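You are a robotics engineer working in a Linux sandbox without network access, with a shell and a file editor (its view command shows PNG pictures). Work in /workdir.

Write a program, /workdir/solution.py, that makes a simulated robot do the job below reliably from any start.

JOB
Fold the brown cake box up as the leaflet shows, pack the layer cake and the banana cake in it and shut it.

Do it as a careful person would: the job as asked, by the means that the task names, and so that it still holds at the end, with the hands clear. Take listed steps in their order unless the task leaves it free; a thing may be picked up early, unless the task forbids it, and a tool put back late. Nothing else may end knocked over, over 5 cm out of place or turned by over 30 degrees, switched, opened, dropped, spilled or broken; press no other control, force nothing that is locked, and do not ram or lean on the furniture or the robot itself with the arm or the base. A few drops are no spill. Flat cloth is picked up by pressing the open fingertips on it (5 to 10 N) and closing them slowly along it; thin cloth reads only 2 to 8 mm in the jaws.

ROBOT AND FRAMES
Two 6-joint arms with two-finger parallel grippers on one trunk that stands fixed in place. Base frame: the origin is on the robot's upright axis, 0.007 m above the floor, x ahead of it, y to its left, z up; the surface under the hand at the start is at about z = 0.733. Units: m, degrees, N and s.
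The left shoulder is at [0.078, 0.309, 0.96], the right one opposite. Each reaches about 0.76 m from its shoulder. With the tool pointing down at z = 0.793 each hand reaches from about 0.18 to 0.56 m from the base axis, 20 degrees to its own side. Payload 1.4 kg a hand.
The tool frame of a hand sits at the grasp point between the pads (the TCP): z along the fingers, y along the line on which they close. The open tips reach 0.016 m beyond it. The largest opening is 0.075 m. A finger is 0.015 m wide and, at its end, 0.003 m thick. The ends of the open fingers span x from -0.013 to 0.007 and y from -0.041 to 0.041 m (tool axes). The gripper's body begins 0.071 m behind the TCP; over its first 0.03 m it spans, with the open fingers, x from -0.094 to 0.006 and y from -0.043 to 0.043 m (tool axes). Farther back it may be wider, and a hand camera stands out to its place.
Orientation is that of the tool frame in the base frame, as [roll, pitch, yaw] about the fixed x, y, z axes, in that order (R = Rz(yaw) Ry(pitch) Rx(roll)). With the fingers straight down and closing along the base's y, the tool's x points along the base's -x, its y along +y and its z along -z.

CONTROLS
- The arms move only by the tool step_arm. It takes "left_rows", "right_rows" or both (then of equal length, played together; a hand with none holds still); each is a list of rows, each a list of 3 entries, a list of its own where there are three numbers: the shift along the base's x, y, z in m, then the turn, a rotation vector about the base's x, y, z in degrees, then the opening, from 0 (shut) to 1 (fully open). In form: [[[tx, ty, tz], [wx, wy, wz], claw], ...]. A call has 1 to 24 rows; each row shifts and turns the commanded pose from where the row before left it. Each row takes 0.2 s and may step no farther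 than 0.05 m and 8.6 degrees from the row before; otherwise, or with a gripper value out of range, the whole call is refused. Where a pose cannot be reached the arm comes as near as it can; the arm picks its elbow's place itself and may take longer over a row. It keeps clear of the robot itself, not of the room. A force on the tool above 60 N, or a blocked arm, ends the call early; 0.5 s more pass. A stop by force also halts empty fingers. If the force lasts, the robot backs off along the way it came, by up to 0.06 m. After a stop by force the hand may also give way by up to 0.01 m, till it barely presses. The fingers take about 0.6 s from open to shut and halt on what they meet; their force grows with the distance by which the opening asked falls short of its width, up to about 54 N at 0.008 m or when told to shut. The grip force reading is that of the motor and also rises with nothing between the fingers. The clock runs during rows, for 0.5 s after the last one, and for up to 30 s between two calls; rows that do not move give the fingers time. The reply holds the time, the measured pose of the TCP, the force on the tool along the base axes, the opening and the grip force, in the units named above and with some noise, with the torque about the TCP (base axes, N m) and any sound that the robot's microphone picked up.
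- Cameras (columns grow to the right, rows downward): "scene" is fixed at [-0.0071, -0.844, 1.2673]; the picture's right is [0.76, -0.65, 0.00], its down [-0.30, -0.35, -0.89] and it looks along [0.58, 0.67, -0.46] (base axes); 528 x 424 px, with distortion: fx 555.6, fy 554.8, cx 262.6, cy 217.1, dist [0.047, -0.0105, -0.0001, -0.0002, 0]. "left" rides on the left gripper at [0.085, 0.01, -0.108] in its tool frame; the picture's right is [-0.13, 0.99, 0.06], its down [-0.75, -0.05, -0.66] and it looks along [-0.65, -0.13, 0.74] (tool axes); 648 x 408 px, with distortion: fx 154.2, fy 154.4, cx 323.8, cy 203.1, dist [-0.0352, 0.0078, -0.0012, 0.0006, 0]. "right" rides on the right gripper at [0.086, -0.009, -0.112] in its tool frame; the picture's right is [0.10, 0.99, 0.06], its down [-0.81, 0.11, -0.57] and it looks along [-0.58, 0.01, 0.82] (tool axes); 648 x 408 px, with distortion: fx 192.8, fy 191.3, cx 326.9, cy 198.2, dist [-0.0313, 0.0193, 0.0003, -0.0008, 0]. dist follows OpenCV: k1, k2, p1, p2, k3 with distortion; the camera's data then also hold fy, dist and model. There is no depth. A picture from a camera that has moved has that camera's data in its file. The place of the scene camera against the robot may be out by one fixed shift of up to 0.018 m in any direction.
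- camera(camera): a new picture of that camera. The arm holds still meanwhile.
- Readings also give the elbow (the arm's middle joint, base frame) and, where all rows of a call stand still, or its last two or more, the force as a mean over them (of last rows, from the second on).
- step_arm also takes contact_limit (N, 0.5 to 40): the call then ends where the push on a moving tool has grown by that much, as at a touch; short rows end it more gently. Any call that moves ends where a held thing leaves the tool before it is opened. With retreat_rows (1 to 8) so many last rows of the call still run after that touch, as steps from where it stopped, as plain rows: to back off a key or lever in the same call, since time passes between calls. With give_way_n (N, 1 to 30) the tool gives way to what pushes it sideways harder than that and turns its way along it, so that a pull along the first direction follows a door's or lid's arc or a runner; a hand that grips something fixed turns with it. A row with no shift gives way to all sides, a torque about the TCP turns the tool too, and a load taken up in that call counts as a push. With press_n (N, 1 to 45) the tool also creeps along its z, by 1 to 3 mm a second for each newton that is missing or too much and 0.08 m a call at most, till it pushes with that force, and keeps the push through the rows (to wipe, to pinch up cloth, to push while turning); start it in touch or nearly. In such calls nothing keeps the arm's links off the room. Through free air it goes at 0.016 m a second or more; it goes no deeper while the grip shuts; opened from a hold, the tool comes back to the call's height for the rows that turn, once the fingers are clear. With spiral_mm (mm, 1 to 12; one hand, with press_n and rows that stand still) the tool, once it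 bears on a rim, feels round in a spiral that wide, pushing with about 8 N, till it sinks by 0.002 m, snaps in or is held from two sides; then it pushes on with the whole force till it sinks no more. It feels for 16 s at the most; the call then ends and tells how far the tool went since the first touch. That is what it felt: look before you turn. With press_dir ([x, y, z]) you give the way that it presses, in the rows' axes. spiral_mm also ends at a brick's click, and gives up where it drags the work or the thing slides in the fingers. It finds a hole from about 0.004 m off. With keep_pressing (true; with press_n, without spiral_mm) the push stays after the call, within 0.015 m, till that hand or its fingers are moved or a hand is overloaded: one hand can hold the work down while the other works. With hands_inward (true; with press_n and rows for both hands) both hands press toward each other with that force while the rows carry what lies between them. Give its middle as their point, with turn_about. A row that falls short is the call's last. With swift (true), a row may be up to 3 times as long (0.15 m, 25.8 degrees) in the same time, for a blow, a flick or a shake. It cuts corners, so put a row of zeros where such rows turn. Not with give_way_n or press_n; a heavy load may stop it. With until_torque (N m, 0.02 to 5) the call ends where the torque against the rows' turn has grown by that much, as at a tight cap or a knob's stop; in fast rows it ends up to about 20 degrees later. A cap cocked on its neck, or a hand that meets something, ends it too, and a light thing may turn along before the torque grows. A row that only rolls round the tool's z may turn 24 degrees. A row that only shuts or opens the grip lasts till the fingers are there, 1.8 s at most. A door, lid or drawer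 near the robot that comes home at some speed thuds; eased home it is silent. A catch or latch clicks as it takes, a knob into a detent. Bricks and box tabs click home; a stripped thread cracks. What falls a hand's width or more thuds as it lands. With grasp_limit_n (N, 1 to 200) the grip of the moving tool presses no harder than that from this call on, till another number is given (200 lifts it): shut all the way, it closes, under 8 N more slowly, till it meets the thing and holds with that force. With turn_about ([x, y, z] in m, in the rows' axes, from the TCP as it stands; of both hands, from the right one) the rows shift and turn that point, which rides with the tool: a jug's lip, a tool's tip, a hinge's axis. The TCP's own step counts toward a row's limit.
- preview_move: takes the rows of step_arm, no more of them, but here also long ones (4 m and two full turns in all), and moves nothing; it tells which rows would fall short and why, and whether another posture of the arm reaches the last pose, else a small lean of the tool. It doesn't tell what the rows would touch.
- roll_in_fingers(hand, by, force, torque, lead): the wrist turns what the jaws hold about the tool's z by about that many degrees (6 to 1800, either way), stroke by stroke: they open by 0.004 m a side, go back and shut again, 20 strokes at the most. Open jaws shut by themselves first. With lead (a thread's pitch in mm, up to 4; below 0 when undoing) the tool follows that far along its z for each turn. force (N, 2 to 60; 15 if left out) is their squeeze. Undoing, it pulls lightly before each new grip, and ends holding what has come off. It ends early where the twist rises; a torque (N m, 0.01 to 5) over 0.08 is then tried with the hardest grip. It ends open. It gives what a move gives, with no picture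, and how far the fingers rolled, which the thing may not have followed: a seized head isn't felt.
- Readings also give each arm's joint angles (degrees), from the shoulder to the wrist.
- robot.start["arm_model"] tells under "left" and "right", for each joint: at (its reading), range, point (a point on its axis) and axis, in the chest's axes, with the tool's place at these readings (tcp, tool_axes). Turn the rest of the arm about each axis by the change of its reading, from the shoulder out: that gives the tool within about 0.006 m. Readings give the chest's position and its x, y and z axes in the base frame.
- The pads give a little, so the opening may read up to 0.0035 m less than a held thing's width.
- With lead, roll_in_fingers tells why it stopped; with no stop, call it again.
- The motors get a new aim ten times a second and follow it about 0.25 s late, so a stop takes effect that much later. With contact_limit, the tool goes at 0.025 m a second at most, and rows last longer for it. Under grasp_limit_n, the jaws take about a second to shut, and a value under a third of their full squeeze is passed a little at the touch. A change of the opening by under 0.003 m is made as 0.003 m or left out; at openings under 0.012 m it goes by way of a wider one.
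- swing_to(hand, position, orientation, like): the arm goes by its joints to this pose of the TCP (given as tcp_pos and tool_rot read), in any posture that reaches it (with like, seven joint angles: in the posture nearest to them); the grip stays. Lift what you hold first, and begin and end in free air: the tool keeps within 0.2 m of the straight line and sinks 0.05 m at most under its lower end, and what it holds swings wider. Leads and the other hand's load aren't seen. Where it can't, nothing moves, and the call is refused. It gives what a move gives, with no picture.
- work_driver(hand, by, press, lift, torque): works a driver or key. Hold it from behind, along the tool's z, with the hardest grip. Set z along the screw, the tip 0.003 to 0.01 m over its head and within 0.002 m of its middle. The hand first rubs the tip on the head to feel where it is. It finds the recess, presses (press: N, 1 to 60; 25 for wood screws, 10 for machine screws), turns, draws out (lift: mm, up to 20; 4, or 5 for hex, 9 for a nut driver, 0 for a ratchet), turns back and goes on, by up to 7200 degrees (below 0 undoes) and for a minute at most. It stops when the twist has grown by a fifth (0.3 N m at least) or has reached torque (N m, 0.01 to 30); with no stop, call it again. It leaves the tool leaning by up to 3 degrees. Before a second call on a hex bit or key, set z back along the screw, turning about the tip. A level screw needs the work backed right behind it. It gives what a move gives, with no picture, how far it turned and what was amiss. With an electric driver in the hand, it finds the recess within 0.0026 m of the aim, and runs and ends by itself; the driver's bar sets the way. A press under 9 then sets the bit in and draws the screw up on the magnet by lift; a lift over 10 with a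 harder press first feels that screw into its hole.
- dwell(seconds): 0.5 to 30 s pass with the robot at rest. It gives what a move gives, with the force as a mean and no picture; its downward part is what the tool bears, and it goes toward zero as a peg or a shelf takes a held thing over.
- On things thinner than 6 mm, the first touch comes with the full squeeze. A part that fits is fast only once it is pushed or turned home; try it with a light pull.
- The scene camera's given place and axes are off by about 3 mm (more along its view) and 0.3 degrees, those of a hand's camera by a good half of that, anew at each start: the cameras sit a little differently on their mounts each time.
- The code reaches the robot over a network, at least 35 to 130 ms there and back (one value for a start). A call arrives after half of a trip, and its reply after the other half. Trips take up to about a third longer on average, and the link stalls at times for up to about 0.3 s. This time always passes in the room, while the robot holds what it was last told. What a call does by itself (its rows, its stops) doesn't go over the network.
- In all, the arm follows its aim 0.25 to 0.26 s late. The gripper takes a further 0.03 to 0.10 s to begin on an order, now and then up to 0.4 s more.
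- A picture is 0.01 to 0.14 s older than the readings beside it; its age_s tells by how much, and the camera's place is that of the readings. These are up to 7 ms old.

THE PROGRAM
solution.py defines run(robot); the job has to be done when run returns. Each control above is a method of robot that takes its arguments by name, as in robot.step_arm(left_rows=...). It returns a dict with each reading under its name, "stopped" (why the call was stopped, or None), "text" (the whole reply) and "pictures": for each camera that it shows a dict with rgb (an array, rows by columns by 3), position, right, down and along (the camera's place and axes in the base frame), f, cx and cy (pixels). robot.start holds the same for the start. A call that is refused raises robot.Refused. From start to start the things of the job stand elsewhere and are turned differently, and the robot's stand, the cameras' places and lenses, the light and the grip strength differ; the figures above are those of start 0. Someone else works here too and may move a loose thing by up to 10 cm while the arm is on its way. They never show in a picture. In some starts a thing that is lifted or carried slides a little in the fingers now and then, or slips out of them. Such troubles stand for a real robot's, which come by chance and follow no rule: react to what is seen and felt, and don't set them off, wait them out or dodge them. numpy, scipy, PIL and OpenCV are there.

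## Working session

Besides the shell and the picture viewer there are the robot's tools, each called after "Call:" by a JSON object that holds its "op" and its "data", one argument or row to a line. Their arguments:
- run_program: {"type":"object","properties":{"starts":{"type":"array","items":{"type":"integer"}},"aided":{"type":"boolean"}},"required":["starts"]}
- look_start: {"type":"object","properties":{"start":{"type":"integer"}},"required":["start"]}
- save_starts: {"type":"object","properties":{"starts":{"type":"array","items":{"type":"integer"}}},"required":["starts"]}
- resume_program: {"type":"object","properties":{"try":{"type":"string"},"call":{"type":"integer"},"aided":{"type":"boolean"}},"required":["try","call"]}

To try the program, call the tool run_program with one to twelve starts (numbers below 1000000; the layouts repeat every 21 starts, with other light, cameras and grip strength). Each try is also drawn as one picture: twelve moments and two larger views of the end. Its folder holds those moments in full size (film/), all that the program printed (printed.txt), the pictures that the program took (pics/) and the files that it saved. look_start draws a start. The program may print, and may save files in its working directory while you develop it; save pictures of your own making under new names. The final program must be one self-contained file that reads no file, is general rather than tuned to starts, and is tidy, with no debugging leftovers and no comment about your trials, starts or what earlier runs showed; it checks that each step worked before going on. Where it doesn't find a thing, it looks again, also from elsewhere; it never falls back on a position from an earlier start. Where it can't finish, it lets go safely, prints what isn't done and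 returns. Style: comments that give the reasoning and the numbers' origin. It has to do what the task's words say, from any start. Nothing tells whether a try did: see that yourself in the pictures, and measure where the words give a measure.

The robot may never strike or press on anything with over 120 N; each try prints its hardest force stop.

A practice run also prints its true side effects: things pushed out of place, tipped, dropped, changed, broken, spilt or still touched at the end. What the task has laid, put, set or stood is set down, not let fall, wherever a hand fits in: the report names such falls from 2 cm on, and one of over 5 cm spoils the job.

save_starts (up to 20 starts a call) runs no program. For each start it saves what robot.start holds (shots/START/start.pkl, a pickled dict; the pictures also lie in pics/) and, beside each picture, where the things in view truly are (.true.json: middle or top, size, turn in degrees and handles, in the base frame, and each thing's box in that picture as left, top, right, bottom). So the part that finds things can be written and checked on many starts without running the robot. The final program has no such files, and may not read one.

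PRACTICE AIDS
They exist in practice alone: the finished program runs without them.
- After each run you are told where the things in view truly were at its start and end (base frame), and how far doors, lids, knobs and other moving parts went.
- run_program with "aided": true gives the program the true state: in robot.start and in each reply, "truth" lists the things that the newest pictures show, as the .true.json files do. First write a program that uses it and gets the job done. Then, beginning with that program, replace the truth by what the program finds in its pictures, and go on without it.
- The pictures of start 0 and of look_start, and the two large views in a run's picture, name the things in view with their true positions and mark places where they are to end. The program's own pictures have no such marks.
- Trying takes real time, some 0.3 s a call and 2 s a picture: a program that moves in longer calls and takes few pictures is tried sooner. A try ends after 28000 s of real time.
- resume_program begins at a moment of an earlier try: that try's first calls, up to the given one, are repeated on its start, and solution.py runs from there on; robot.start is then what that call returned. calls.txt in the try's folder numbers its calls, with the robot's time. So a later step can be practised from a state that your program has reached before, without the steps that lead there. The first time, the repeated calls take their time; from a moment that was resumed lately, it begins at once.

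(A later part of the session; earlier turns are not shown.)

Call:
{"op": "run_program", "data": {
  "starts": [42,44,45,49,50,51,52,53,54,55,58,59],
  "aided": true
}}

```text
start 42: the program ran to its end; ended at 1509 s after 999 calls; force stops 0; side effects: none; picture: runs/084_start42/film.png
truly, at the start (base frame, m): brown cake box middle [0.466, -0.208, 0.734], turned -168.0 degrees; layer cake middle [0.714, 0.145, 0.75], turned 99.0 degrees; brown cake box inside top [0.466, -0.21, 0.736], turned -168.0 degrees; banana cake middle [0.474, 0.204, 0.75], turned 91.0 degrees; brown cake box right front ear middle [0.329, -0.127, 0.734], turned to -0.0 degrees (shut 90.0, open 0.0); brown cake box right side middle [0.35, -0.232, 0.734], turned to 0.0 degrees (shut 90.0, open 0.0); brown cake box right back ear middle [0.372, -0.338, 0.734], turned to 0.0 degrees (shut 90.0, open 0.0); brown cake box front wall middle [0.444, -0.102, 0.734], turned to -0.0 degrees (shut 90.0, open 0.0); brown cake box wall top middle [0.438, -0.073, 0.734], turned to -0.0 degrees (shut 90.0, open 0.0); brown cake box inner wall middle [0.432, -0.044, 0.734], turned to -0.0 degrees (shut 90.0, open 0.0); brown cake box back wall middle [0.488, -0.315, 0.734], turned to -0.0 degrees (shut 90.0, open 0.0); brown cake box right lid wing middle [0.404, -0.44, 0.734], turned to 0.0 degrees (shut 90.0, open 0.0); brown cake box left front ear middle [0.56, -0.079, 0.734], turned to -0.0 degrees (shut 90.0, open 0.0); brown cake box left side middle [0.582, -0.185, 0.734], turned to 0.0 degrees (shut 90.0, open 0.0); brown cake box lid middle [0.509, -0.415, 0.734], turned to 0.0 degrees (shut 90.0, open 0.0); brown cake box left back ear middle [0.603, -0.29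, 0.734], turned to 0.0 degrees (shut 90.0, open 0.0)
truly, at the end (base frame, m): brown cake box middle [0.463, 0.005, 0.734], turned 180.0 degrees; layer cake middle [0.463, -0.029, 0.753], turned 179.0 degrees; brown cake box inside top [0.463, 0.003, 0.736], turned 180.0 degrees; banana cake middle [0.46, 0.033, 0.753], turned 179.0 degrees; brown cake box wall top middle [0.464, 0.084, 0.788], turned to 80.7 degrees (shut 90.0, open 0.0); brown cake box front wall middle [0.464, 0.087, 0.761], turned to 89.5 degrees (shut 90.0, open 0.0); brown cake box inner wall middle [0.464, 0.08, 0.762], turned to 98.4 degrees (shut 90.0, open 0.0); brown cake box lid flap middle [0.463, 0.075, 0.763], turned to 86.7 degrees (shut 90.0, open 0.0); brown cake box right side middle [0.371, 0.006, 0.761], turned to 89.4 degrees (shut 90.0, open 0.0); brown cake box right lid wing middle [0.377, 0.002, 0.766], turned to 91.8 degrees (shut 90.0, open 0.0); brown cake box right back ear middle [0.4, -0.073, 0.761], turned to 89.5 degrees (shut 90.0, open 0.0); brown cake box lid middle [0.463, -0.002, 0.786], turned to 93.1 degrees (shut 90.0, open 0.0); brown cake box back wall middle [0.462, -0.077, 0.761], turned to 87.7 degrees (shut 90.0, open 0.0); brown cake box left back ear middle [0.525, -0.074, 0.761], turned to 89.5 degrees (shut 90.0, open 0.0); brown cake box left lid wing middle [0.545, 0.001, 0.766], turned to 102.4 degrees (shut 90.0, open 0.0); brown cake box left side middle [0.555, 0.004, 0.761], turned to 89.4 degrees (shut 90.0, open 0.0)
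truly, parts that move: brown cake box right front ear turns from 90 (shut) to 0 (open) degrees: -0 at the start, -13.3 to 148.4 on the way, 89.6 at the end; brown cake box right side turns from 90 (shut) to 0 (open) degrees: 0 at the start, 0 to 141 on the way, 89.4 at the end; brown cake box right back ear turns from 90 (shut) to 0 (open) degrees: 0 at the start, -13.2 to 152.8 on the way, 89.5 at the end; brown cake box front wall turns from 90 (shut) to 0 (open) degrees: -0 at the start, -0.8 to 90.8 on the way, 89.5 at the end; brown cake box wall top turns from 90 (shut) to 0 (open) degrees: -0 at the start, -0 to 99 on the way, 80.7 at the end; brown cake box inner wall turns from 90 (shut) to 0 (open) degrees: -0 at the start, -0 to 109.8 on the way, 98.4 at the end; brown cake box back wall turns from 90 (shut) to 0 (open) degrees: -0 at the start, -1.7 to 90.5 on the way, 87.7 at the end; brown cake box right lid wing turns from 90 (shut) to 0 (open) degrees: 0 at the start, 0 to 154.4 on the way, 91.8 at the end
The box is folded, packed and shut.

start 44: the program ran to its end; ended at 1453 s after 988 calls; force stops 0; side effects: none; picture: runs/084_start44/film.png
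truly, at the start (base frame, m): brown cake box middle [0.519, -0.135, 0.742], turned 161.0 degrees; layer cake middle [0.713, 0.225, 0.757], turned -137.0 degrees; brown cake box inside top [0.518, -0.137, 0.744], turned 161.0 degrees; banana cake middle [0.48, 0.166, 0.757], turned -134.0 degrees; brown cake box lid flap middle [0.417, -0.428, 0.742], turned to 0.0 degrees (shut 90.0, open 0.0); brown cake box right lid wing middle [0.347, -0.303, 0.742], turned to 0.0 degrees (shut 90.0, open 0.0); brown cake box lid middle [0.449, -0.335, 0.742], turned to 0.0 degrees (shut 90.0, open 0.0); brown cake box left lid wing middle [0.55, -0.373, 0.742], turned to 0.0 degrees (shut 90.0, open 0.0); brown cake box back wall middle [0.483, -0.238, 0.742], turned to -0.0 degrees (shut 90.0, open 0.0); brown cake box right back ear middle [0.372, -0.198, 0.742], turned to 0.0 degrees (shut 90.0, open 0.0); brown cake box left back ear middle [0.595, -0.276, 0.742], turned to 0.0 degrees (shut 90.0, open 0.0)
truly, at the end (base frame, m): brown cake box middle [0.466, 0.013, 0.742], turned 176.0 degrees; layer cake middle [0.465, -0.02, 0.76], turned 175.0 degrees; brown cake box inside top [0.466, 0.012, 0.744], turned 176.0 degrees; banana cake middle [0.471, 0.039, 0.76], turned 177.0 degrees; brown cake box wall top middle [0.471, 0.092, 0.796], turned to 83.3 degrees (shut 90.0, open 0.0); brown cake box front wall middle [0.471, 0.095, 0.769], turned to 89.5 degrees (shut 90.0, open 0.0); brown cake box inner wall middle [0.471, 0.088, 0.77], turned to 95.8 degrees (shut 90.0, open 0.0); brown cake box lid flap middle [0.47, 0.083, 0.768], turned to 85.4 degrees (shut 90.0, open 0.0); brown cake box right side middle [0.374, 0.019, 0.769], turned to 89.6 degrees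 (shut 90.0, open 0.0); brown cake box right lid wing middle [0.382, 0.014, 0.772], turned to 99.7 degrees (shut 90.0, open 0.0); brown cake box lid middle [0.465, 0.006, 0.793], turned to 94.4 degrees (shut 90.0, open 0.0); brown cake box right back ear middle [0.399, -0.061, 0.769], turned to 89.5 degrees (shut 90.0, open 0.0); brown cake box back wall middle [0.461, -0.069, 0.769], turned to 87.8 degrees (shut 90.0, open 0.0); brown cake box left lid wing middle [0.549, 0.004, 0.772], turned to 99.7 degrees (shut 90.0, open 0.0); brown cake box left back ear middle [0.523, -0.069, 0.769], turned to 89.6 degrees (shut 90.0, open 0.0); brown cake box left side middle [0.557, 0.008, 0.769], turned to 89.7 degrees (shut 90.0, open 0.0)
truly, parts that move: brown cake box lid flap turns from 90 (shut) to 0 (open) degrees: 0 at the start, 0 to 117.2 on the way, 85.4 at the end; brown cake box right lid wing turns from 90 (shut) to 0 (open) degrees: 0 at the start, 0 to 167.2 on the way, 99.7 at the end; brown cake box lid turns from 90 (shut) to 0 (open) degrees: 0 at the start, -0.3 to 94.4 on the way, 94.4 at the end; brown cake box left lid wing turns from 90 (shut) to 0 (open) degrees: 0 at the start, 0 to 168.1 on the way, 99.7 at the end; brown cake box back wall turns from 90 (shut) to 0 (open) degrees: -0 at the start, -1.3 to 90.5 on the way, 87.8 at the end; brown cake box right back ear turns from 90 (shut) to 0 (open) degrees: 0 at the start, -24.8 to 153.8 on the way, 89.5 at the end; brown cake box left back ear turns from 90 (shut) to 0 (open) degrees: 0 at the start, -16.7 to 147.6 on the way, 89.6 at the end; brown cake box right side turns from 90 (shut) to 0 (open) degrees: -0 at the start, -0 to 145.2 on the way, 89.6 at the end
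The box is folded, packed and shut.

start 45: the program ran to its end; ended at 1551 s after 1037 calls; force stops 0; side effects: none; picture: runs/084_start45/film.png
truly, at the start (base frame, m): brown cake box middle [0.466, -0.052, 0.744], turned -165.0 degrees; layer cake middle [0.653, 0.106, 0.759], turned -157.0 degrees; brown cake box inside top [0.467, -0.054, 0.746], turned -165.0 degrees; banana cake middle [0.521, 0.329, 0.759], turned -137.0 degrees; brown cake box right side middle [0.352, -0.083, 0.744], turned to 0.0 degrees (shut 90.0, open 0.0); brown cake box right back ear middle [0.381, -0.187, 0.744], turned to 0.0 degrees (shut 90.0, open 0.0); brown cake box right front ear middle [0.324, 0.02, 0.744], turned to -0.0 degrees (shut 90.0, open 0.0); brown cake box back wall middle [0.495, -0.157, 0.744], turned to -0.0 degrees (shut 90.0, open 0.0); brown cake box front wall middle [0.438, 0.052, 0.744], turned to -0.0 degrees (shut 90.0, open 0.0); brown cake box wall top middle [0.43, 0.081, 0.744], turned to -0.0 degrees (shut 90.0, open 0.0); brown cake box right lid wing middle [0.419, -0.288, 0.744], turned to 0.0 degrees (shut 90.0, open 0.0); brown cake box inner wall middle [0.422, 0.109, 0.744], turned to -0.0 degrees (shut 90.0, open 0.0); brown cake box lid middle [0.522, -0.256, 0.744], turned to 0.0 degrees (shut 90.0, open 0.0); brown cake box left side middle [0.58, -0.021, 0.744], turned to 0.0 degrees (shut 90.0, open 0.0); brown cake box left back ear middle [0.608, -0.125, 0.744], turned to 0.0 degrees (shut 90.0, open 0.0); brown cake box left front ear middle [0.552, 0.083, 0.744], turned to -0.0 degrees (shut 90.0, open 0.0)
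truly, at the end (base frame, m): brown cake box middle [0.469, 0.157, 0.744], turned 179.0 degrees; layer cake middle [0.461, 0.123, 0.762], turned 178.0 degrees; brown cake box inside top [0.469, 0.156, 0.746], turned 179.0 degrees; banana cake middle [0.466, 0.185, 0.762], turned 179.0 degrees; brown cake box wall top middle [0.471, 0.236, 0.798], turned to 79.9 degrees (shut 90.0, open 0.0); brown cake box front wall middle [0.471, 0.239, 0.771], turned to 89.6 degrees (shut 90.0, open 0.0); brown cake box inner wall middle [0.471, 0.232, 0.772], turned to 99.2 degrees (shut 90.0, open 0.0); brown cake box right side middle [0.377, 0.16, 0.771], turned to 89.7 degrees (shut 90.0, open 0.0); brown cake box lid flap middle [0.471, 0.228, 0.769], turned to 85.2 degrees (shut 90.0, open 0.0); brown cake box right lid wing middle [0.385, 0.155, 0.774], turned to 98.3 degrees (shut 90.0, open 0.0); brown cake box lid middle [0.469, 0.15, 0.794], turned to 94.6 degrees (shut 90.0, open 0.0); brown cake box right back ear middle [0.405, 0.081, 0.771], turned to 89.5 degrees (shut 90.0, open 0.0); brown cake box left lid wing middle [0.552, 0.151, 0.774], turned to 99.8 degrees (shut 90.0, open 0.0); brown cake box back wall middle [0.467, 0.075, 0.771], turned to 87.8 degrees (shut 90.0, open 0.0); brown cake box left side middle [0.561, 0.155, 0.771], turned to 89.7 degrees (shut 90.0, open 0.0); brown cake box left back ear middle [0.529, 0.077, 0.771], turned to 89.5 degrees (shut 90.0, open 0.0)
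truly, parts that move: brown cake box right side turns from 90 (shut) to 0 (open) degrees: 0 at the start, 0 to 146.7 on the way, 89.7 at the end; brown cake box right back ear turns from 90 (shut) to 0 (open) degrees: 0 at the start, -27.9 to 153.9 on the way, 89.5 at the end; brown cake box right front ear turns from 90 (shut) to 0 (open) degrees: -0 at the start, -27.9 to 148.9 on the way, 89.6 at the end; brown cake box back wall turns from 90 (shut) to 0 (open) degrees: -0 at the start, -4.1 to 90.5 on the way, 87.8 at the end; brown cake box front wall turns from 90 (shut) to 0 (open) degrees: -0 at the start, -0.8 to 90.7 on the way, 89.6 at the end; brown cake box wall top turns from 90 (shut) to 0 (open) degrees: -0 at the start, -0 to 98.1 on the way, 79.9 at the end; brown cake box right lid wing turns from 90 (shut) to 0 (open) degrees: 0 at the start, 0 to 165.3 on the way, 98.3 at the end; brown cake box inner wall turns from 90 (shut) to 0 (open) degrees: -0 at the start, -0 to 107.9 on the way, 99.2 at the end
The box is folded, packed and shut.

start 49: the program ran to its end; ended at 1396 s after 957 calls; force stops 0; side effects: none; picture: runs/084_start49/film.png
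truly, at the start (base frame, m): brown cake box middle [0.389, -0.125, 0.747], turned 179.0 degrees; layer cake middle [0.504, 0.299, 0.761], turned 3.0 degrees; brown cake box inside top [0.389, -0.127, 0.749], turned 179.0 degrees; banana cake middle [0.524, 0.162, 0.761], turned 166.0 degrees; brown cake box lid flap middle [0.382, -0.435, 0.747], turned to 0.0 degrees (shut 90.0, open 0.0); brown cake box right lid wing middle [0.277, -0.337, 0.747], turned to 0.0 degrees (shut 90.0, open 0.0); brown cake box lid middle [0.384, -0.336, 0.747], turned to 0.0 degrees (shut 90.0, open 0.0); brown cake box inner wall middle [0.393, 0.042, 0.747], turned to -0.0 degrees (shut 90.0, open 0.0); brown cake box wall top middle [0.392, 0.013, 0.747], turned to -0.0 degrees (shut 90.0, open 0.0); brown cake box right back ear middle [0.269, -0.23, 0.747], turned to 0.0 degrees (shut 90.0, open 0.0); brown cake box front wall middle [0.392, -0.017, 0.747], turned to -0.0 degrees (shut 90.0, open 0.0); brown cake box right front ear middle [0.274, -0.015, 0.747], turned to -0.0 degrees (shut 90.0, open 0.0); brown cake box back wall middle [0.387, -0.234, 0.747], turned to -0.0 degrees (shut 90.0, open 0.0); brown cake box left lid wing middle [0.492, -0.342, 0.747], turned to 0.0 degrees (shut 90.0, open 0.0); brown cake box left front ear middle [0.51, -0.021, 0.747], turned to -0.0 degrees (shut 90.0, open 0.0); brown cake box left back ear middle [0.505, -0.236, 0.747], turned to 0.0 degrees (shut 90.0, open 0.0)
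truly, at the end (base frame, m): brown cake box middle [0.471, -0.002, 0.747], turned 178.0 degrees; layer cake middle [0.469, -0.037, 0.764], turned -2.0 degrees; brown cake box inside top [0.471, -0.003, 0.749], turned 178.0 degrees; banana cake middle [0.477, 0.026, 0.764], turned 179.0 degrees; brown cake box wall top middle [0.474, 0.077, 0.801], turned to 80.8 degrees (shut 90.0, open 0.0); brown cake box front wall middle [0.474, 0.08, 0.774], turned to 89.5 degrees (shut 90.0, open 0.0); brown cake box inner wall middle [0.474, 0.073, 0.775], turned to 98.3 degrees (shut 90.0, open 0.0); brown cake box lid flap middle [0.474, 0.069, 0.773], turned to 86.3 degrees (shut 90.0, open 0.0); brown cake box right side middle [0.38, 0.001, 0.774], turned to 89.9 degrees (shut 90.0, open 0.0); brown cake box right lid wing middle [0.386, -0.003, 0.777], turned to 95.5 degrees (shut 90.0, open 0.0); brown cake box right back ear middle [0.406, -0.078, 0.774], turned to 89.5 degrees (shut 90.0, open 0.0); brown cake box lid middle [0.471, -0.008, 0.798], turned to 93.6 degrees (shut 90.0, open 0.0); brown cake box back wall middle [0.468, -0.084, 0.774], turned to 88.3 degrees (shut 90.0, open 0.0); brown cake box left back ear middle [0.531, -0.082, 0.774], turned to 89.5 degrees (shut 90.0, open 0.0); brown cake box left lid wing middle [0.554, -0.009, 0.778], turned to 99.8 degrees (shut 90.0, open 0.0); brown cake box left side middle [0.563, -0.005, 0.774], turned to 89.6 degrees (shut 90.0, open 0.0)
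truly, parts that move: brown cake box lid flap turns from 90 (shut) to 0 (open) degrees: 0 at the start, 0 to 116.8 on the way, 86.3 at the end; brown cake box right lid wing turns from 90 (shut) to 0 (open) degrees: 0 at the start, 0 to 160.5 on the way, 95.5 at the end; brown cake box lid turns from 90 (shut) to 0 (open) degrees: 0 at the start, -1.1 to 93.6 on the way, 93.6 at the end; brown cake box inner wall turns from 90 (shut) to 0 (open) degrees: -0 at the start, -0 to 109.5 on the way, 98.3 at the end; brown cake box wall top turns from 90 (shut) to 0 (open) degrees: -0 at the start, -0 to 97.9 on the way, 80.8 at the end; brown cake box right back ear turns from 90 (shut) to 0 (open) degrees: 0 at the start, -38.4 to 153.5 on the way, 89.5 at the end; brown cake box front wall turns from 90 (shut) to 0 (open) degrees: -0 at the start, -1.3 to 90.5 on the way, 89.5 at the end; brown cake box right front ear turns from 90 (shut) to 0 (open) degrees: -0 at the start, -38.4 to 148.5 on the way, 89.6 at the end
The box is folded, packed and shut.

start 50: the program ran to its end; ended at 1491 s after 1000 calls; force stops 0; side effects: none; picture: runs/084_start50/film.png
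truly, at the start (base frame, m): brown cake box middle [0.466, -0.064, 0.733], turned -179.0 degrees; layer cake middle [0.562, 0.188, 0.748], turned -39.0 degrees; brown cake box inside top [0.466, -0.065, 0.735], turned -179.0 degrees; banana cake middle [0.583, 0.315, 0.748], turned 67.0 degrees; brown cake box lid flap middle [0.473, -0.373, 0.733], turned to 0.0 degrees (shut 90.0, open 0.0); brown cake box right lid wing middle [0.364, -0.28, 0.733], turned to 0.0 degrees (shut 90.0, open 0.0); brown cake box lid middle [0.471, -0.275, 0.733], turned to 0.0 degrees (shut 90.0, open 0.0); brown cake box left lid wing middle [0.579, -0.276, 0.733], turned to 0.0 degrees (shut 90.0, open 0.0); brown cake box right back ear middle [0.351, -0.174, 0.733], turned to 0.0 degrees (shut 90.0, open 0.0); brown cake box back wall middle [0.469, -0.172, 0.733], turned to -0.0 degrees (shut 90.0, open 0.0); brown cake box left back ear middle [0.587, -0.168, 0.733], turned to 0.0 degrees (shut 90.0, open 0.0)
truly, at the end (base frame, m): brown cake box middle [0.445, 0.018, 0.733], turned -178.0 degrees; layer cake middle [0.432, -0.017, 0.751], turned 0.0 degrees; brown cake box inside top [0.445, 0.016, 0.735], turned -178.0 degrees; banana cake middle [0.437, 0.046, 0.751], turned 0.0 degrees; brown cake box wall top middle [0.443, 0.096, 0.787], turned to 83.3 degrees (shut 90.0, open 0.0); brown cake box front wall middle [0.443, 0.099, 0.76], turned to 89.5 degrees (shut 90.0, open 0.0); brown cake box inner wall middle [0.443, 0.092, 0.761], turned to 95.9 degrees (shut 90.0, open 0.0); brown cake box lid flap middle [0.443, 0.089, 0.758], turned to 87.6 degrees (shut 90.0, open 0.0); brown cake box right side middle [0.353, 0.015, 0.76], turned to 89.5 degrees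 (shut 90.0, open 0.0); brown cake box right lid wing middle [0.362, 0.013, 0.763], turned to 100.3 degrees (shut 90.0, open 0.0); brown cake box lid middle [0.445, 0.013, 0.783], turned to 92.5 degrees (shut 90.0, open 0.0); brown cake box right back ear middle [0.385, -0.062, 0.76], turned to 89.6 degrees (shut 90.0, open 0.0); brown cake box back wall middle [0.447, -0.064, 0.76], turned to 89.9 degrees (shut 90.0, open 0.0); brown cake box left lid wing middle [0.528, 0.017, 0.763], turned to 101.4 degrees (shut 90.0, open 0.0); brown cake box left side middle [0.537, 0.02, 0.76], turned to 89.6 degrees (shut 90.0, open 0.0); brown cake box left back ear middle [0.509, -0.058, 0.76], turned to 90.8 degrees (shut 90.0, open 0.0)
truly, parts that move: brown cake box lid flap turns from 90 (shut) to 0 (open) degrees: 0 at the start, 0 to 117.2 on the way, 87.6 at the end; brown cake box right lid wing turns from 90 (shut) to 0 (open) degrees: 0 at the start, 0 to 167.5 on the way, 100.3 at the end; brown cake box lid turns from 90 (shut) to 0 (open) degrees: 0 at the start, -0.1 to 92.5 on the way, 92.5 at the end; brown cake box left lid wing turns from 90 (shut) to 0 (open) degrees: 0 at the start, 0 to 170.2 on the way, 101.4 at the end; brown cake box right back ear turns from 90 (shut) to 0 (open) degrees: 0 at the start, -27 to 154.2 on the way, 89.6 at the end; brown cake box back wall turns from 90 (shut) to 0 (open) degrees: -0 at the start, -0.8 to 90.5 on the way, 89.9 at the end; brown cake box left back ear turns from 90 (shut) to 0 (open) degrees: 0 at the start, -29.4 to 143.4 on the way, 90.8 at the end; brown cake box right side turns from 90 (shut) to 0 (open) degrees: -0 at the start, -0 to 145.9 on the way, 89.5 at the end
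The box is folded, packed and shut.

start 51: the program ran to its end; ended at 1446 s after 929 calls; force stops 0; side effects: none; picture: runs/084_start51/film.png
truly, at the start (base frame, m): brown cake box middle [0.479, -0.159, 0.739], turned 165.0 degrees; layer cake middle [0.627, 0.062, 0.752], turned -44.0 degrees; brown cake box inside top [0.479, -0.161, 0.74], turned 165.0 degrees; banana cake middle [0.616, 0.241, 0.752], turned 37.0 degrees; brown cake box right back ear middle [0.338, -0.233, 0.739], turned to 0.0 degrees (shut 90.0, open 0.0); brown cake box right side middle [0.365, -0.129, 0.739], turned to -0.0 degrees (shut 90.0, open 0.0); brown cake box right front ear middle [0.392, -0.025, 0.739], turned to -0.0 degrees (shut 90.0, open 0.0); brown cake box right lid wing middle [0.321, -0.34, 0.739], turned to 0.0 degrees (shut 90.0, open 0.0); brown cake box back wall middle [0.452, -0.264, 0.739], turned to -0.0 degrees (shut 90.0, open 0.0); brown cake box lid middle [0.426, -0.363, 0.739], turned to -0.0 degrees (shut 90.0, open 0.0); brown cake box front wall middle [0.507, -0.054, 0.739], turned to -0.0 degrees (shut 90.0, open 0.0); brown cake box wall top middle [0.514, -0.025, 0.739], turned to -0.0 degrees (shut 90.0, open 0.0); brown cake box inner wall middle [0.522, 0.003, 0.739], turned to -0.0 degrees (shut 90.0, open 0.0); brown cake box left back ear middle [0.566, -0.293, 0.739], turned to 0.0 degrees (shut 90.0, open 0.0); brown cake box left side middle [0.594, -0.189, 0.739], turned to -0.0 degrees (shut 90.0, open 0.0); brown cake box lid flap middle [0.401, -0.459, 0.739], turned to 0.0 degrees (shut 90.0, open 0.0)
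truly, at the end (base frame, m): brown cake box middle [0.471, -0.003, 0.739], turned -180.0 degrees; layer cake middle [0.471, -0.036, 0.755], turned 0.0 degrees; brown cake box inside top [0.471, -0.005, 0.74], turned -180.0 degrees; banana cake middle [0.471, 0.028, 0.755], turned 0.0 degrees; brown cake box wall top middle [0.471, 0.076, 0.792], turned to 82.6 degrees (shut 90.0, open 0.0); brown cake box front wall middle [0.471, 0.079, 0.766], turned to 89.5 degrees (shut 90.0, open 0.0); brown cake box inner wall middle [0.471, 0.072, 0.767], turned to 96.5 degrees (shut 90.0, open 0.0); brown cake box lid flap middle [0.471, 0.067, 0.767], turned to 86.6 degrees (shut 90.0, open 0.0); brown cake box right side middle [0.379, -0.003, 0.766], turned to 89.7 degrees (shut 90.0, open 0.0); brown cake box right lid wing middle [0.386, -0.007, 0.77], turned to 96.0 degrees (shut 90.0, open 0.0); brown cake box right back ear middle [0.409, -0.081, 0.766], turned to 89.5 degrees (shut 90.0, open 0.0); brown cake box back wall middle [0.471, -0.086, 0.766], turned to 87.7 degrees (shut 90.0, open 0.0); brown cake box lid middle [0.471, -0.01, 0.791], turned to 93.2 degrees (shut 90.0, open 0.0); brown cake box left back ear middle [0.533, -0.081, 0.766], turned to 89.5 degrees (shut 90.0, open 0.0); brown cake box left lid wing middle [0.554, -0.007, 0.771], turned to 101.9 degrees (shut 90.0, open 0.0); brown cake box left side middle [0.563, -0.003, 0.766], turned to 89.7 degrees (shut 90.0, open 0.0)
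truly, parts that move: brown cake box right back ear turns from 90 (shut) to 0 (open) degrees: 0 at the start, -20.4 to 153.1 on the way, 89.5 at the end; brown cake box right side turns from 90 (shut) to 0 (open) degrees: -0 at the start, -0 to 143.5 on the way, 89.7 at the end; brown cake box right front ear turns from 90 (shut) to 0 (open) degrees: -0 at the start, -20.4 to 148.3 on the way, 89.6 at the end; brown cake box right lid wing turns from 90 (shut) to 0 (open) degrees: 0 at the start, 0 to 162 on the way, 96 at the end; brown cake box back wall turns from 90 (shut) to 0 (open) degrees: -0 at the start, -0.9 to 90.5 on the way, 87.7 at the end; brown cake box lid turns from 90 (shut) to 0 (open) degrees: -0 at the start, -0.4 to 93.2 on the way, 93.2 at the end; brown cake box front wall turns from 90 (shut) to 0 (open) degrees: -0 at the start, -1.6 to 90.5 on the way, 89.5 at the end; brown cake box wall top turns from 90 (shut) to 0 (open) degrees: -0 at the start, -0 to 98.2 on the way, 82.6 at the end
The box is folded, packed and shut.

start 52: the program ran to its end; ended at 1455 s after 980 calls; force stops 0; side effects: none; picture: runs/084_start52/film.png
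truly, at the start (base frame, m): brown cake box middle [0.405, -0.258, 0.735], turned -169.0 degrees; layer cake middle [0.583, 0.16, 0.749], turned 40.0 degrees; brown cake box inside top [0.406, -0.259, 0.737], turned -169.0 degrees; banana cake middle [0.528, 0.032, 0.749], turned -152.0 degrees; brown cake box right side middle [0.289, -0.279, 0.735], turned to 0.0 degrees (shut 90.0, open 0.0); brown cake box right front ear middle [0.27, -0.174, 0.735], turned to -0.0 degrees (shut 90.0, open 0.0); brown cake box front wall middle [0.386, -0.151, 0.735], turned to -0.0 degrees (shut 90.0, open 0.0); brown cake box wall top middle [0.38, -0.122, 0.735], turned to -0.0 degrees (shut 90.0, open 0.0); brown cake box inner wall middle [0.375, -0.093, 0.735], turned to -0.0 degrees (shut 90.0, open 0.0); brown cake box right back ear middle [0.309, -0.385, 0.735], turned to 0.0 degrees (shut 90.0, open 0.0); brown cake box back wall middle [0.425, -0.364, 0.735], turned to -0.0 degrees (shut 90.0, open 0.0); brown cake box left side middle [0.522, -0.236, 0.735], turned to 0.0 degrees (shut 90.0, open 0.0); brown cake box left front ear middle [0.502, -0.13, 0.735], turned to -0.0 degrees (shut 90.0, open 0.0); brown cake box left back ear middle [0.541, -0.342, 0.735], turned to 0.0 degrees (shut 90.0, open 0.0); brown cake box right lid wing middle [0.339, -0.488, 0.735], turned to 0.0 degrees (shut 90.0, open 0.0); brown cake box lid middle [0.444, -0.465, 0.735], turned to 0.0 degrees (shut 90.0, open 0.0)
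truly, at the end (base frame, m): brown cake box middle [0.463, 0.013, 0.735], turned -180.0 degrees; layer cake middle [0.465, -0.023, 0.752], turned 0.0 degrees; brown cake box inside top [0.463, 0.011, 0.737], turned -180.0 degrees; banana cake middle [0.465, 0.041, 0.752], turned 179.0 degrees; brown cake box wall top middle [0.463, 0.091, 0.789], turned to 82.9 degrees (shut 90.0, open 0.0); brown cake box front wall middle [0.463, 0.094, 0.762], turned to 89.5 degrees (shut 90.0, open 0.0); brown cake box inner wall middle [0.463, 0.087, 0.763], turned to 96.2 degrees (shut 90.0, open 0.0); brown cake box lid flap middle [0.463, 0.083, 0.765], turned to 88.3 degrees (shut 90.0, open 0.0); brown cake box right side middle [0.371, 0.012, 0.762], turned to 89.4 degrees (shut 90.0, open 0.0); brown cake box right lid wing middle [0.378, 0.009, 0.767], turned to 94.2 degrees (shut 90.0, open 0.0); brown cake box lid middle [0.463, 0.006, 0.788], turned to 91.7 degrees (shut 90.0, open 0.0); brown cake box right back ear middle [0.401, -0.066, 0.762], turned to 89.5 degrees (shut 90.0, open 0.0); brown cake box back wall middle [0.464, -0.07, 0.762], turned to 88.8 degrees (shut 90.0, open 0.0); brown cake box left lid wing middle [0.546, 0.01, 0.768], turned to 100.5 degrees (shut 90.0, open 0.0); brown cake box left side middle [0.555, 0.013, 0.762], turned to 89.3 degrees (shut 90.0, open 0.0); brown cake box left back ear middle [0.526, -0.066, 0.762], turned to 89.5 degrees (shut 90.0, open 0.0)
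truly, parts that move: brown cake box right side turns from 90 (shut) to 0 (open) degrees: 0 at the start, 0 to 148.3 on the way, 89.4 at the end; brown cake box right front ear turns from 90 (shut) to 0 (open) degrees: -0 at the start, -34.5 to 149 on the way, 89.6 at the end; brown cake box front wall turns from 90 (shut) to 0 (open) degrees: -0 at the start, -0.7 to 90.5 on the way, 89.5 at the end; brown cake box wall top turns from 90 (shut) to 0 (open) degrees: -0 at the start, -0 to 98.7 on the way, 82.9 at the end; brown cake box inner wall turns from 90 (shut) to 0 (open) degrees: -0 at the start, -0 to 110.4 on the way, 96.2 at the end; brown cake box right back ear turns from 90 (shut) to 0 (open) degrees: 0 at the start, -34.5 to 153.3 on the way, 89.5 at the end; brown cake box back wall turns from 90 (shut) to 0 (open) degrees: -0 at the start, -1.1 to 90.5 on the way, 88.8 at the end; brown cake box left side turns from 90 (shut) to 0 (open) degrees: 0 at the start, 0 to 148 on the way, 89.3 at the end
The box is folded, packed and shut.

start 53: the program ran to its end; ended at 598 s after 425 calls; force stops 0; side effects: none; picture: runs/084_start53/film.png
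truly, at the start (base frame, m): brown cake box middle [0.489, -0.079, 0.749], turned -177.0 degrees; layer cake middle [0.625, 0.158, 0.763], turned 174.0 degrees; brown cake box inside top [0.489, -0.081, 0.751], turned -177.0 degrees; banana cake middle [0.646, 0.283, 0.763], turned -102.0 degrees; brown cake box inner wall middle [0.48, 0.088, 0.749], turned to -0.0 degrees (shut 90.0, open 0.0); brown cake box right front ear middle [0.366, 0.022, 0.749], turned to -0.0 degrees (shut 90.0, open 0.0); brown cake box right lid wing middle [0.394, -0.299, 0.749], turned to 0.0 degrees (shut 90.0, open 0.0); brown cake box wall top middle [0.482, 0.059, 0.749], turned to -0.0 degrees (shut 90.0, open 0.0); brown cake box front wall middle [0.483, 0.029, 0.749], turned to -0.0 degrees (shut 90.0, open 0.0); brown cake box lid flap middle [0.506, -0.388, 0.749], turned to 0.0 degrees (shut 90.0, open 0.0); brown cake box lid middle [0.501, -0.29, 0.749], turned to 0.0 degrees (shut 90.0, open 0.0); brown cake box right back ear middle [0.377, -0.193, 0.749], turned to 0.0 degrees (shut 90.0, open 0.0); brown cake box right side middle [0.371, -0.085, 0.749], turned to 0.0 degrees (shut 90.0, open 0.0); brown cake box left front ear middle [0.601, 0.035, 0.749], turned to -0.0 degrees (shut 90.0, open 0.0); brown cake box back wall middle [0.495, -0.187, 0.749], turned to -0.0 degrees (shut 90.0, open 0.0); brown cake box left lid wing middle [0.608, -0.287, 0.749], turned to 0.0 degrees (shut 90.0, open 0.0)
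truly, at the end (base frame, m): brown cake box middle [0.416, -0.226, 0.749], turned -179.0 degrees; layer cake middle [0.625, 0.158, 0.763], turned 174.0 degrees; banana cake middle [0.6, 0.273, 0.763], turned 177.0 degrees; brown cake box right back ear middle [0.313, -0.335, 0.772], turned to 0.0 degrees (shut 90.0, open 0.0); brown cake box right lid wing middle [0.312, -0.442, 0.749], turned to 0.0 degrees (shut 90.0, open 0.0); brown cake box lid middle [0.419, -0.437, 0.749], turned to -0.0 degrees (shut 90.0, open 0.0); brown cake box back wall middle [0.418, -0.334, 0.749], turned to 0.0 degrees (shut 90.0, open 0.0); brown cake box lid flap middle [0.421, -0.536, 0.749], turned to 0.0 degrees (shut 90.0, open 0.0); brown cake box right side middle [0.311, -0.227, 0.772], turned to 60.3 degrees (shut 90.0, open 0.0); brown cake box left lid wing middle [0.527, -0.439, 0.749], turned to 0.2 degrees (shut 90.0, open 0.0); brown cake box left back ear middle [0.536, -0.332, 0.75], turned to 0.3 degrees (shut 90.0, open 0.0); brown cake box right front ear middle [0.31, -0.12, 0.772], turned to -0.0 degrees (shut 90.0, open 0.0); brown cake box left side middle [0.534, -0.224, 0.749], turned to 0.1 degrees (shut 90.0, open 0.0); brown cake box front wall middle [0.415, -0.118, 0.749], turned to 0.0 degrees (shut 90.0, open 0.0); brown cake box wall top middle [0.414, -0.088, 0.749], turned to 0.0 degrees (shut 90.0, open 0.0); brown cake box left front ear middle [0.533, -0.117, 0.749], turned to 0.0 degrees (shut 90.0, open 0.0)
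truly, parts that move: brown cake box inner wall turns from 90 (shut) to 0 (open) degrees: -0 at the start, -0 to -0 on the way, 0 at the end; brown cake box right front ear turns from 90 (shut) to 0 (open) degrees: -0 at the start, -0 to -0 on the way, -0 at the end; brown cake box right lid wing turns from 90 (shut) to 0 (open) degrees: 0 at the start, 0 to 0 on the way, 0 at the end; brown cake box wall top turns from 90 (shut) to 0 (open) degrees: -0 at the start, -0 to -0 on the way, 0 at the end; brown cake box front wall turns from 90 (shut) to 0 (open) degrees: -0 at the start, -0 to -0 on the way, 0 at the end; brown cake box lid flap turns from 90 (shut) to 0 (open) degrees: 0 at the start, 0 to 0 on the way, 0 at the end; brown cake box lid turns from 90 (shut) to 0 (open) degrees: 0 at the start, 0 to 0 on the way, -0 at the end; brown cake box right back ear turns from 90 (shut) to 0 (open) degrees: 0 at the start, 0 to 0 on the way, 0 at the end
Stopped, because the far side does not stay up. Not done: fold up the sides, fold in the ears, roll and lock the front wall, fold the wings and the flap, raise the back wall and the lid, pack the layer cake, pack the banana cake, shut the box

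start 54: the program ran to its end; ended at 1328 s after 894 calls; force stops 0; side effects: none; picture: runs/084_start54/film.png
truly, at the start (base frame, m): brown cake box middle [0.505, -0.137, 0.739], turned 176.0 degrees; layer cake middle [0.547, 0.326, 0.753], turned -21.0 degrees; brown cake box inside top [0.505, -0.139, 0.74], turned 176.0 degrees; banana cake middle [0.537, 0.208, 0.753], turned -7.0 degrees; brown cake box lid flap middle [0.483, -0.446, 0.739], turned to 0.0 degrees (shut 90.0, open 0.0); brown cake box right lid wing middle [0.383, -0.344, 0.739], turned to 0.0 degrees (shut 90.0, open 0.0); brown cake box lid middle [0.49, -0.348, 0.739], turned to 0.0 degrees (shut 90.0, open 0.0); brown cake box right back ear middle [0.38, -0.237, 0.739], turned to 0.0 degrees (shut 90.0, open 0.0); brown cake box left lid wing middle [0.597, -0.359, 0.739], turned to 0.0 degrees (shut 90.0, open 0.0); brown cake box back wall middle [0.497, -0.245, 0.739], turned to -0.0 degrees (shut 90.0, open 0.0); brown cake box left back ear middle [0.615, -0.253, 0.739], turned to 0.0 degrees (shut 90.0, open 0.0); brown cake box right side middle [0.387, -0.129, 0.739], turned to 0.0 degrees (shut 90.0, open 0.0)
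truly, at the end (base frame, m): brown cake box middle [0.461, 0.021, 0.739], turned -179.0 degrees; layer cake middle [0.456, -0.016, 0.756], turned 1.0 degrees; brown cake box inside top [0.461, 0.02, 0.74], turned -179.0 degrees; banana cake middle [0.46, 0.051, 0.756], turned 2.0 degrees; brown cake box wall top middle [0.459, 0.1, 0.793], turned to 82.2 degrees (shut 90.0, open 0.0); brown cake box front wall middle [0.459, 0.103, 0.766], turned to 89.5 degrees (shut 90.0, open 0.0); brown cake box inner wall middle [0.459, 0.096, 0.767], turned to 96.9 degrees (shut 90.0, open 0.0); brown cake box lid flap middle [0.459, 0.092, 0.765], turned to 85.9 degrees (shut 90.0, open 0.0); brown cake box right side middle [0.369, 0.019, 0.766], turned to 89.6 degrees (shut 90.0, open 0.0); brown cake box right lid wing middle [0.376, 0.015, 0.769], turned to 94.5 degrees (shut 90.0, open 0.0); brown cake box lid middle [0.461, 0.014, 0.79], turned to 93.9 degrees (shut 90.0, open 0.0); brown cake box right back ear middle [0.4, -0.058, 0.766], turned to 89.5 degrees (shut 90.0, open 0.0); brown cake box back wall middle [0.463, -0.061, 0.766], turned to 87.7 degrees (shut 90.0, open 0.0); brown cake box left lid wing middle [0.545, 0.019, 0.769], turned to 97.6 degrees (shut 90.0, open 0.0); brown cake box left side middle [0.553, 0.023, 0.766], turned to 89.7 degrees (shut 90.0, open 0.0); brown cake box left back ear middle [0.525, -0.056, 0.766], turned to 89.5 degrees (shut 90.0, open 0.0)
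truly, parts that move: brown cake box lid flap turns from 90 (shut) to 0 (open) degrees: 0 at the start, 0 to 117.6 on the way, 85.9 at the end; brown cake box right lid wing turns from 90 (shut) to 0 (open) degrees: 0 at the start, 0 to 158.8 on the way, 94.5 at the end; brown cake box lid turns from 90 (shut) to 0 (open) degrees: 0 at the start, -0.5 to 94 on the way, 93.9 at the end; brown cake box right back ear turns from 90 (shut) to 0 (open) degrees: 0 at the start, -19.4 to 153.2 on the way, 89.5 at the end; brown cake box left lid wing turns from 90 (shut) to 0 (open) degrees: 0 at the start, 0 to 164.2 on the way, 97.6 at the end; brown cake box back wall turns from 90 (shut) to 0 (open) degrees: -0 at the start, -0.8 to 90.5 on the way, 87.7 at the end; brown cake box left back ear turns from 90 (shut) to 0 (open) degrees: 0 at the start, -26.2 to 149.6 on the way, 89.5 at the end; brown cake box right side turns from 90 (shut) to 0 (open) degrees: 0 at the start, 0 to 143.2 on the way, 89.6 at the end
The box is folded, packed and shut.

start 55: the program ran to its end; ended at 1386 s after 947 calls; force stops 0; side effects: none; picture: runs/084_start55/film.png
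truly, at the start (base frame, m): brown cake box middle [0.477, -0.186, 0.737], turned -158.0 degrees; layer cake middle [0.66, 0.094, 0.752], turned -74.0 degrees; brown cake box inside top [0.478, -0.188, 0.739], turned -158.0 degrees; banana cake middle [0.524, 0.066, 0.752], turned -166.0 degrees; brown cake box right side middle [0.368, -0.231, 0.737], turned to 0.0 degrees (shut 90.0, open 0.0); brown cake box right front ear middle [0.327, -0.132, 0.737], turned to -0.0 degrees (shut 90.0, open 0.0); brown cake box right back ear middle [0.409, -0.33, 0.737], turned to 0.0 degrees (shut 90.0, open 0.0); brown cake box front wall middle [0.436, -0.086, 0.737], turned to -0.0 degrees (shut 90.0, open 0.0); brown cake box wall top middle [0.424, -0.058, 0.737], turned to -0.0 degrees (shut 90.0, open 0.0); brown cake box back wall middle [0.518, -0.286, 0.737], turned to -0.0 degrees (shut 90.0, open 0.0); brown cake box inner wall middle [0.413, -0.031, 0.737], turned to -0.0 degrees (shut 90.0, open 0.0); brown cake box right lid wing middle [0.46, -0.425, 0.737], turned to 0.0 degrees (shut 90.0, open 0.0); brown cake box left side middle [0.586, -0.141, 0.737], turned to 0.0 degrees (shut 90.0, open 0.0); brown cake box lid middle [0.558, -0.381, 0.737], turned to 0.0 degrees (shut 90.0, open 0.0); brown cake box left front ear middle [0.545, -0.042, 0.737], turned to -0.0 degrees (shut 90.0, open 0.0); brown cake box left back ear middle [0.627, -0.24, 0.737], turned to 0.0 degrees (shut 90.0, open 0.0)
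truly, at the end (base frame, m): brown cake box middle [0.465, -0.006, 0.737], turned 179.0 degrees; layer cake middle [0.457, -0.041, 0.755], turned -1.0 degrees; brown cake box inside top [0.465, -0.007, 0.739], turned 179.0 degrees; banana cake middle [0.461, 0.025, 0.755], turned 179.0 degrees; brown cake box wall top middle [0.467, 0.073, 0.791], turned to 82.6 degrees (shut 90.0, open 0.0); brown cake box front wall middle [0.467, 0.076, 0.764], turned to 89.5 degrees (shut 90.0, open 0.0); brown cake box inner wall middle [0.467, 0.069, 0.765], turned to 96.6 degrees (shut 90.0, open 0.0); brown cake box lid flap middle [0.467, 0.066, 0.763], turned to 88.1 degrees (shut 90.0, open 0.0); brown cake box right back ear middle [0.401, -0.082, 0.764], turned to 90.0 degrees (shut 90.0, open 0.0); brown cake box right side middle [0.374, -0.003, 0.764], turned to 90.1 degrees (shut 90.0, open 0.0); brown cake box right lid wing middle [0.381, -0.006, 0.767], turned to 96.8 degrees (shut 90.0, open 0.0); brown cake box back wall middle [0.463, -0.087, 0.764], turned to 90.0 degrees (shut 90.0, open 0.0); brown cake box lid middle [0.465, -0.011, 0.787], turned to 92.1 degrees (shut 90.0, open 0.0); brown cake box left back ear middle [0.526, -0.085, 0.764], turned to 89.6 degrees (shut 90.0, open 0.0); brown cake box left lid wing middle [0.548, -0.01, 0.767], turned to 101.7 degrees (shut 90.0, open 0.0); brown cake box left side middle [0.557, -0.008, 0.764], turned to 89.5 degrees (shut 90.0, open 0.0)
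truly, parts that move: brown cake box right side turns from 90 (shut) to 0 (open) degrees: 0 at the start, 0 to 152.9 on the way, 90.1 at the end; brown cake box right front ear turns from 90 (shut) to 0 (open) degrees: -0 at the start, -52.4 to 148.1 on the way, 89.6 at the end; brown cake box right back ear turns from 90 (shut) to 0 (open) degrees: 0 at the start, -52.4 to 152.9 on the way, 90 at the end; brown cake box front wall turns from 90 (shut) to 0 (open) degrees: -0 at the start, -1.9 to 90.5 on the way, 89.5 at the end; brown cake box wall top turns from 90 (shut) to 0 (open) degrees: -0 at the start, -0.1 to 98.3 on the way, 82.6 at the end; brown cake box back wall turns from 90 (shut) to 0 (open) degrees: -0 at the start, -1.1 to 90.5 on the way, 90 at the end; brown cake box inner wall turns from 90 (shut) to 0 (open) degrees: -0 at the start, -0 to 107.8 on the way, 96.6 at the end; brown cake box right lid wing turns from 90 (shut) to 0 (open) degrees: 0 at the start, 0 to 162.3 on the way, 96.8 at the end
The box is folded, packed and shut.

start 58: the program ran to its end; ended at 1390 s after 964 calls; force stops 0; side effects: none; picture: runs/084_start58/film.png
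truly, at the start (base frame, m): brown cake box middle [0.391, -0.223, 0.749], turned 170.0 degrees; layer cake middle [0.436, 0.025, 0.763], turned -148.0 degrees; brown cake box inside top [0.391, -0.225, 0.751], turned 170.0 degrees; banana cake middle [0.639, 0.1, 0.763], turned -103.0 degrees; brown cake box right side middle [0.275, -0.202, 0.749], turned to -0.0 degrees (shut 90.0, open 0.0); brown cake box right front ear middle [0.294, -0.096, 0.749], turned to -0.0 degrees (shut 90.0, open 0.0); brown cake box front wall middle [0.41, -0.116, 0.749], turned to -0.0 degrees (shut 90.0, open 0.0); brown cake box wall top middle [0.416, -0.087, 0.749], turned to -0.0 degrees (shut 90.0, open 0.0); brown cake box right back ear middle [0.256, -0.308, 0.749], turned to 0.0 degrees (shut 90.0, open 0.0); brown cake box inner wall middle [0.421, -0.058, 0.749], turned to -0.0 degrees (shut 90.0, open 0.0); brown cake box back wall middle [0.372, -0.33, 0.749], turned to -0.0 degrees (shut 90.0, open 0.0); brown cake box left side middle [0.508, -0.244, 0.749], turned to 0.0 degrees (shut 90.0, open 0.0); brown cake box left front ear middle [0.526, -0.138, 0.749], turned to -0.0 degrees (shut 90.0, open 0.0); brown cake box right lid wing middle [0.248, -0.415, 0.749], turned to 0.0 degrees (shut 90.0, open 0.0); brown cake box left back ear middle [0.489, -0.35, 0.749], turned to 0.0 degrees (shut 90.0, open 0.0); brown cake box lid middle [0.354, -0.431, 0.749], turned to 0.0 degrees (shut 90.0, open 0.0)
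truly, at the end (base frame, m): brown cake box middle [0.45, 0.002, 0.749], turned -180.0 degrees; layer cake middle [0.442, -0.033, 0.766], turned -179.0 degrees; brown cake box inside top [0.45, 0.001, 0.751], turned -180.0 degrees; banana cake middle [0.442, 0.034, 0.766], turned 0.0 degrees; brown cake box wall top middle [0.449, 0.081, 0.802], turned to 89.0 degrees (shut 90.0, open 0.0); brown cake box front wall middle [0.449, 0.084, 0.776], turned to 89.5 degrees (shut 90.0, open 0.0); brown cake box inner wall middle [0.449, 0.077, 0.776], turned to 90.2 degrees (shut 90.0, open 0.0); brown cake box lid flap middle [0.449, 0.074, 0.774], turned to 87.9 degrees (shut 90.0, open 0.0); brown cake box right side middle [0.358, 0.001, 0.776], turned to 89.7 degrees (shut 90.0, open 0.0); brown cake box right lid wing middle [0.362, -0.001, 0.778], turned to 88.8 degrees (shut 90.0, open 0.0); brown cake box right back ear middle [0.388, -0.076, 0.776], turned to 90.0 degrees (shut 90.0, open 0.0); brown cake box lid middle [0.45, -0.003, 0.799], turned to 92.3 degrees (shut 90.0, open 0.0); brown cake box back wall middle [0.45, -0.079, 0.776], turned to 90.2 degrees (shut 90.0, open 0.0); brown cake box left back ear middle [0.513, -0.076, 0.776], turned to 89.7 degrees (shut 90.0, open 0.0); brown cake box left lid wing middle [0.534, 0.001, 0.779], turned to 98.8 degrees (shut 90.0, open 0.0); brown cake box left side middle [0.541, 0.003, 0.776], turned to 89.5 degrees (shut 90.0, open 0.0)
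truly, parts that move: brown cake box right side turns from 90 (shut) to 0 (open) degrees: -0 at the start, -0 to 147.4 on the way, 89.7 at the end; brown cake box right front ear turns from 90 (shut) to 0 (open) degrees: -0 at the start, -30.6 to 148.6 on the way, 89.6 at the end; brown cake box front wall turns from 90 (shut) to 0 (open) degrees: -0 at the start, -0.1 to 90.5 on the way, 89.5 at the end; brown cake box wall top turns from 90 (shut) to 0 (open) degrees: -0 at the start, -0.1 to 98.8 on the way, 89 at the end; brown cake box right back ear turns from 90 (shut) to 0 (open) degrees: 0 at the start, -30.5 to 153.8 on the way, 90 at the end; brown cake box inner wall turns from 90 (shut) to 0 (open) degrees: -0 at the start, -0 to 109.5 on the way, 90.2 at the end; brown cake box back wall turns from 90 (shut) to 0 (open) degrees: -0 at the start, -1.1 to 90.5 on the way, 90.2 at the end; brown cake box left side turns from 90 (shut) to 0 (open) degrees: 0 at the start, 0 to 147.9 on the way, 89.5 at the end
The box is folded, packed and shut.

start 59: the program ran to its end; ended at 1429 s after 999 calls; force stops 0; side effects: none; picture: runs/084_start59/film.png
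truly, at the start (base frame, m): brown cake box middle [0.459, -0.213, 0.735], turned -160.0 degrees; layer cake middle [0.483, 0.11, 0.748], turned 89.0 degrees; brown cake box inside top [0.46, -0.215, 0.736], turned -160.0 degrees; banana cake middle [0.686, 0.274, 0.748], turned -34.0 degrees; brown cake box right side middle [0.348, -0.254, 0.735], turned to 0.0 degrees (shut 90.0, open 0.0); brown cake box right front ear middle [0.311, -0.153, 0.735], turned to -0.0 degrees (shut 90.0, open 0.0); brown cake box front wall middle [0.422, -0.112, 0.735], turned to -0.0 degrees (shut 90.0, open 0.0); brown cake box right back ear middle [0.385, -0.355, 0.735], turned to 0.0 degrees (shut 90.0, open 0.0); brown cake box wall top middle [0.412, -0.084, 0.735], turned to -0.0 degrees (shut 90.0, open 0.0); brown cake box inner wall middle [0.402, -0.056, 0.735], turned to -0.0 degrees (shut 90.0, open 0.0); brown cake box back wall middle [0.496, -0.315, 0.735], turned to -0.0 degrees (shut 90.0, open 0.0); brown cake box left side middle [0.57, -0.173, 0.735], turned to 0.0 degrees (shut 90.0, open 0.0); brown cake box left front ear middle [0.533, -0.072, 0.735], turned to -0.0 degrees (shut 90.0, open 0.0); brown cake box right lid wing middle [0.431, -0.452, 0.735], turned to 0.0 degrees (shut 90.0, open 0.0); brown cake box lid middle [0.531, -0.412, 0.735], turned to 0.0 degrees (shut 90.0, open 0.0); brown cake box left back ear middle [0.607, -0.274, 0.735], turned to 0.0 degrees (shut 90.0, open 0.0)
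truly, at the end (base frame, m): brown cake box middle [0.477, 0.003, 0.735], turned 176.0 degrees; layer cake middle [0.473, -0.033, 0.751], turned 175.0 degrees; brown cake box inside top [0.477, 0.001, 0.736], turned 176.0 degrees; banana cake middle [0.479, 0.035, 0.751], turned -6.0 degrees; brown cake box wall top middle [0.483, 0.081, 0.789], turned to 81.7 degrees (shut 90.0, open 0.0); brown cake box front wall middle [0.483, 0.084, 0.762], turned to 89.5 degrees (shut 90.0, open 0.0); brown cake box inner wall middle [0.483, 0.077, 0.763], turned to 97.5 degrees (shut 90.0, open 0.0); brown cake box lid flap middle [0.482, 0.074, 0.764], turned to 89.6 degrees (shut 90.0, open 0.0); brown cake box right side middle [0.385, 0.01, 0.762], turned to 89.3 degrees (shut 90.0, open 0.0); brown cake box right lid wing middle [0.392, 0.008, 0.767], turned to 97.1 degrees (shut 90.0, open 0.0); brown cake box lid middle [0.476, -0.002, 0.787], turned to 90.6 degrees (shut 90.0, open 0.0); brown cake box right back ear middle [0.408, -0.071, 0.762], turned to 89.6 degrees (shut 90.0, open 0.0); brown cake box back wall middle [0.471, -0.079, 0.762], turned to 90.0 degrees (shut 90.0, open 0.0); brown cake box left back ear middle [0.533, -0.08, 0.762], turned to 89.6 degrees (shut 90.0, open 0.0); brown cake box left lid wing middle [0.56, -0.005, 0.767], turned to 100.8 degrees (shut 90.0, open 0.0); brown cake box left side middle [0.568, -0.004, 0.762], turned to 89.3 degrees (shut 90.0, open 0.0)
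truly, parts that move: brown cake box right side turns from 90 (shut) to 0 (open) degrees: 0 at the start, 0 to 146 on the way, 89.3 at the end; brown cake box right front ear turns from 90 (shut) to 0 (open) degrees: -0 at the start, -27.3 to 149.2 on the way, 89.6 at the end; brown cake box front wall turns from 90 (shut) to 0 (open) degrees: -0 at the start, -1.7 to 90.6 on the way, 89.5 at the end; brown cake box right back ear turns from 90 (shut) to 0 (open) degrees: 0 at the start, -27.2 to 153.4 on the way, 89.6 at the end; brown cake box wall top turns from 90 (shut) to 0 (open) degrees: -0 at the start, -0.1 to 98.7 on the way, 81.7 at the end; brown cake box inner wall turns from 90 (shut) to 0 (open) degrees: -0 at the start, -0 to 109.1 on the way, 97.5 at the end; brown cake box back wall turns from 90 (shut) to 0 (open) degrees: -0 at the start, -0.7 to 90.5 on the way, 90 at the end; brown cake box left side turns from 90 (shut) to 0 (open) degrees: 0 at the start, 0 to 147.9 on the way, 89.3 at the end
The box is folded, packed and shut.
```

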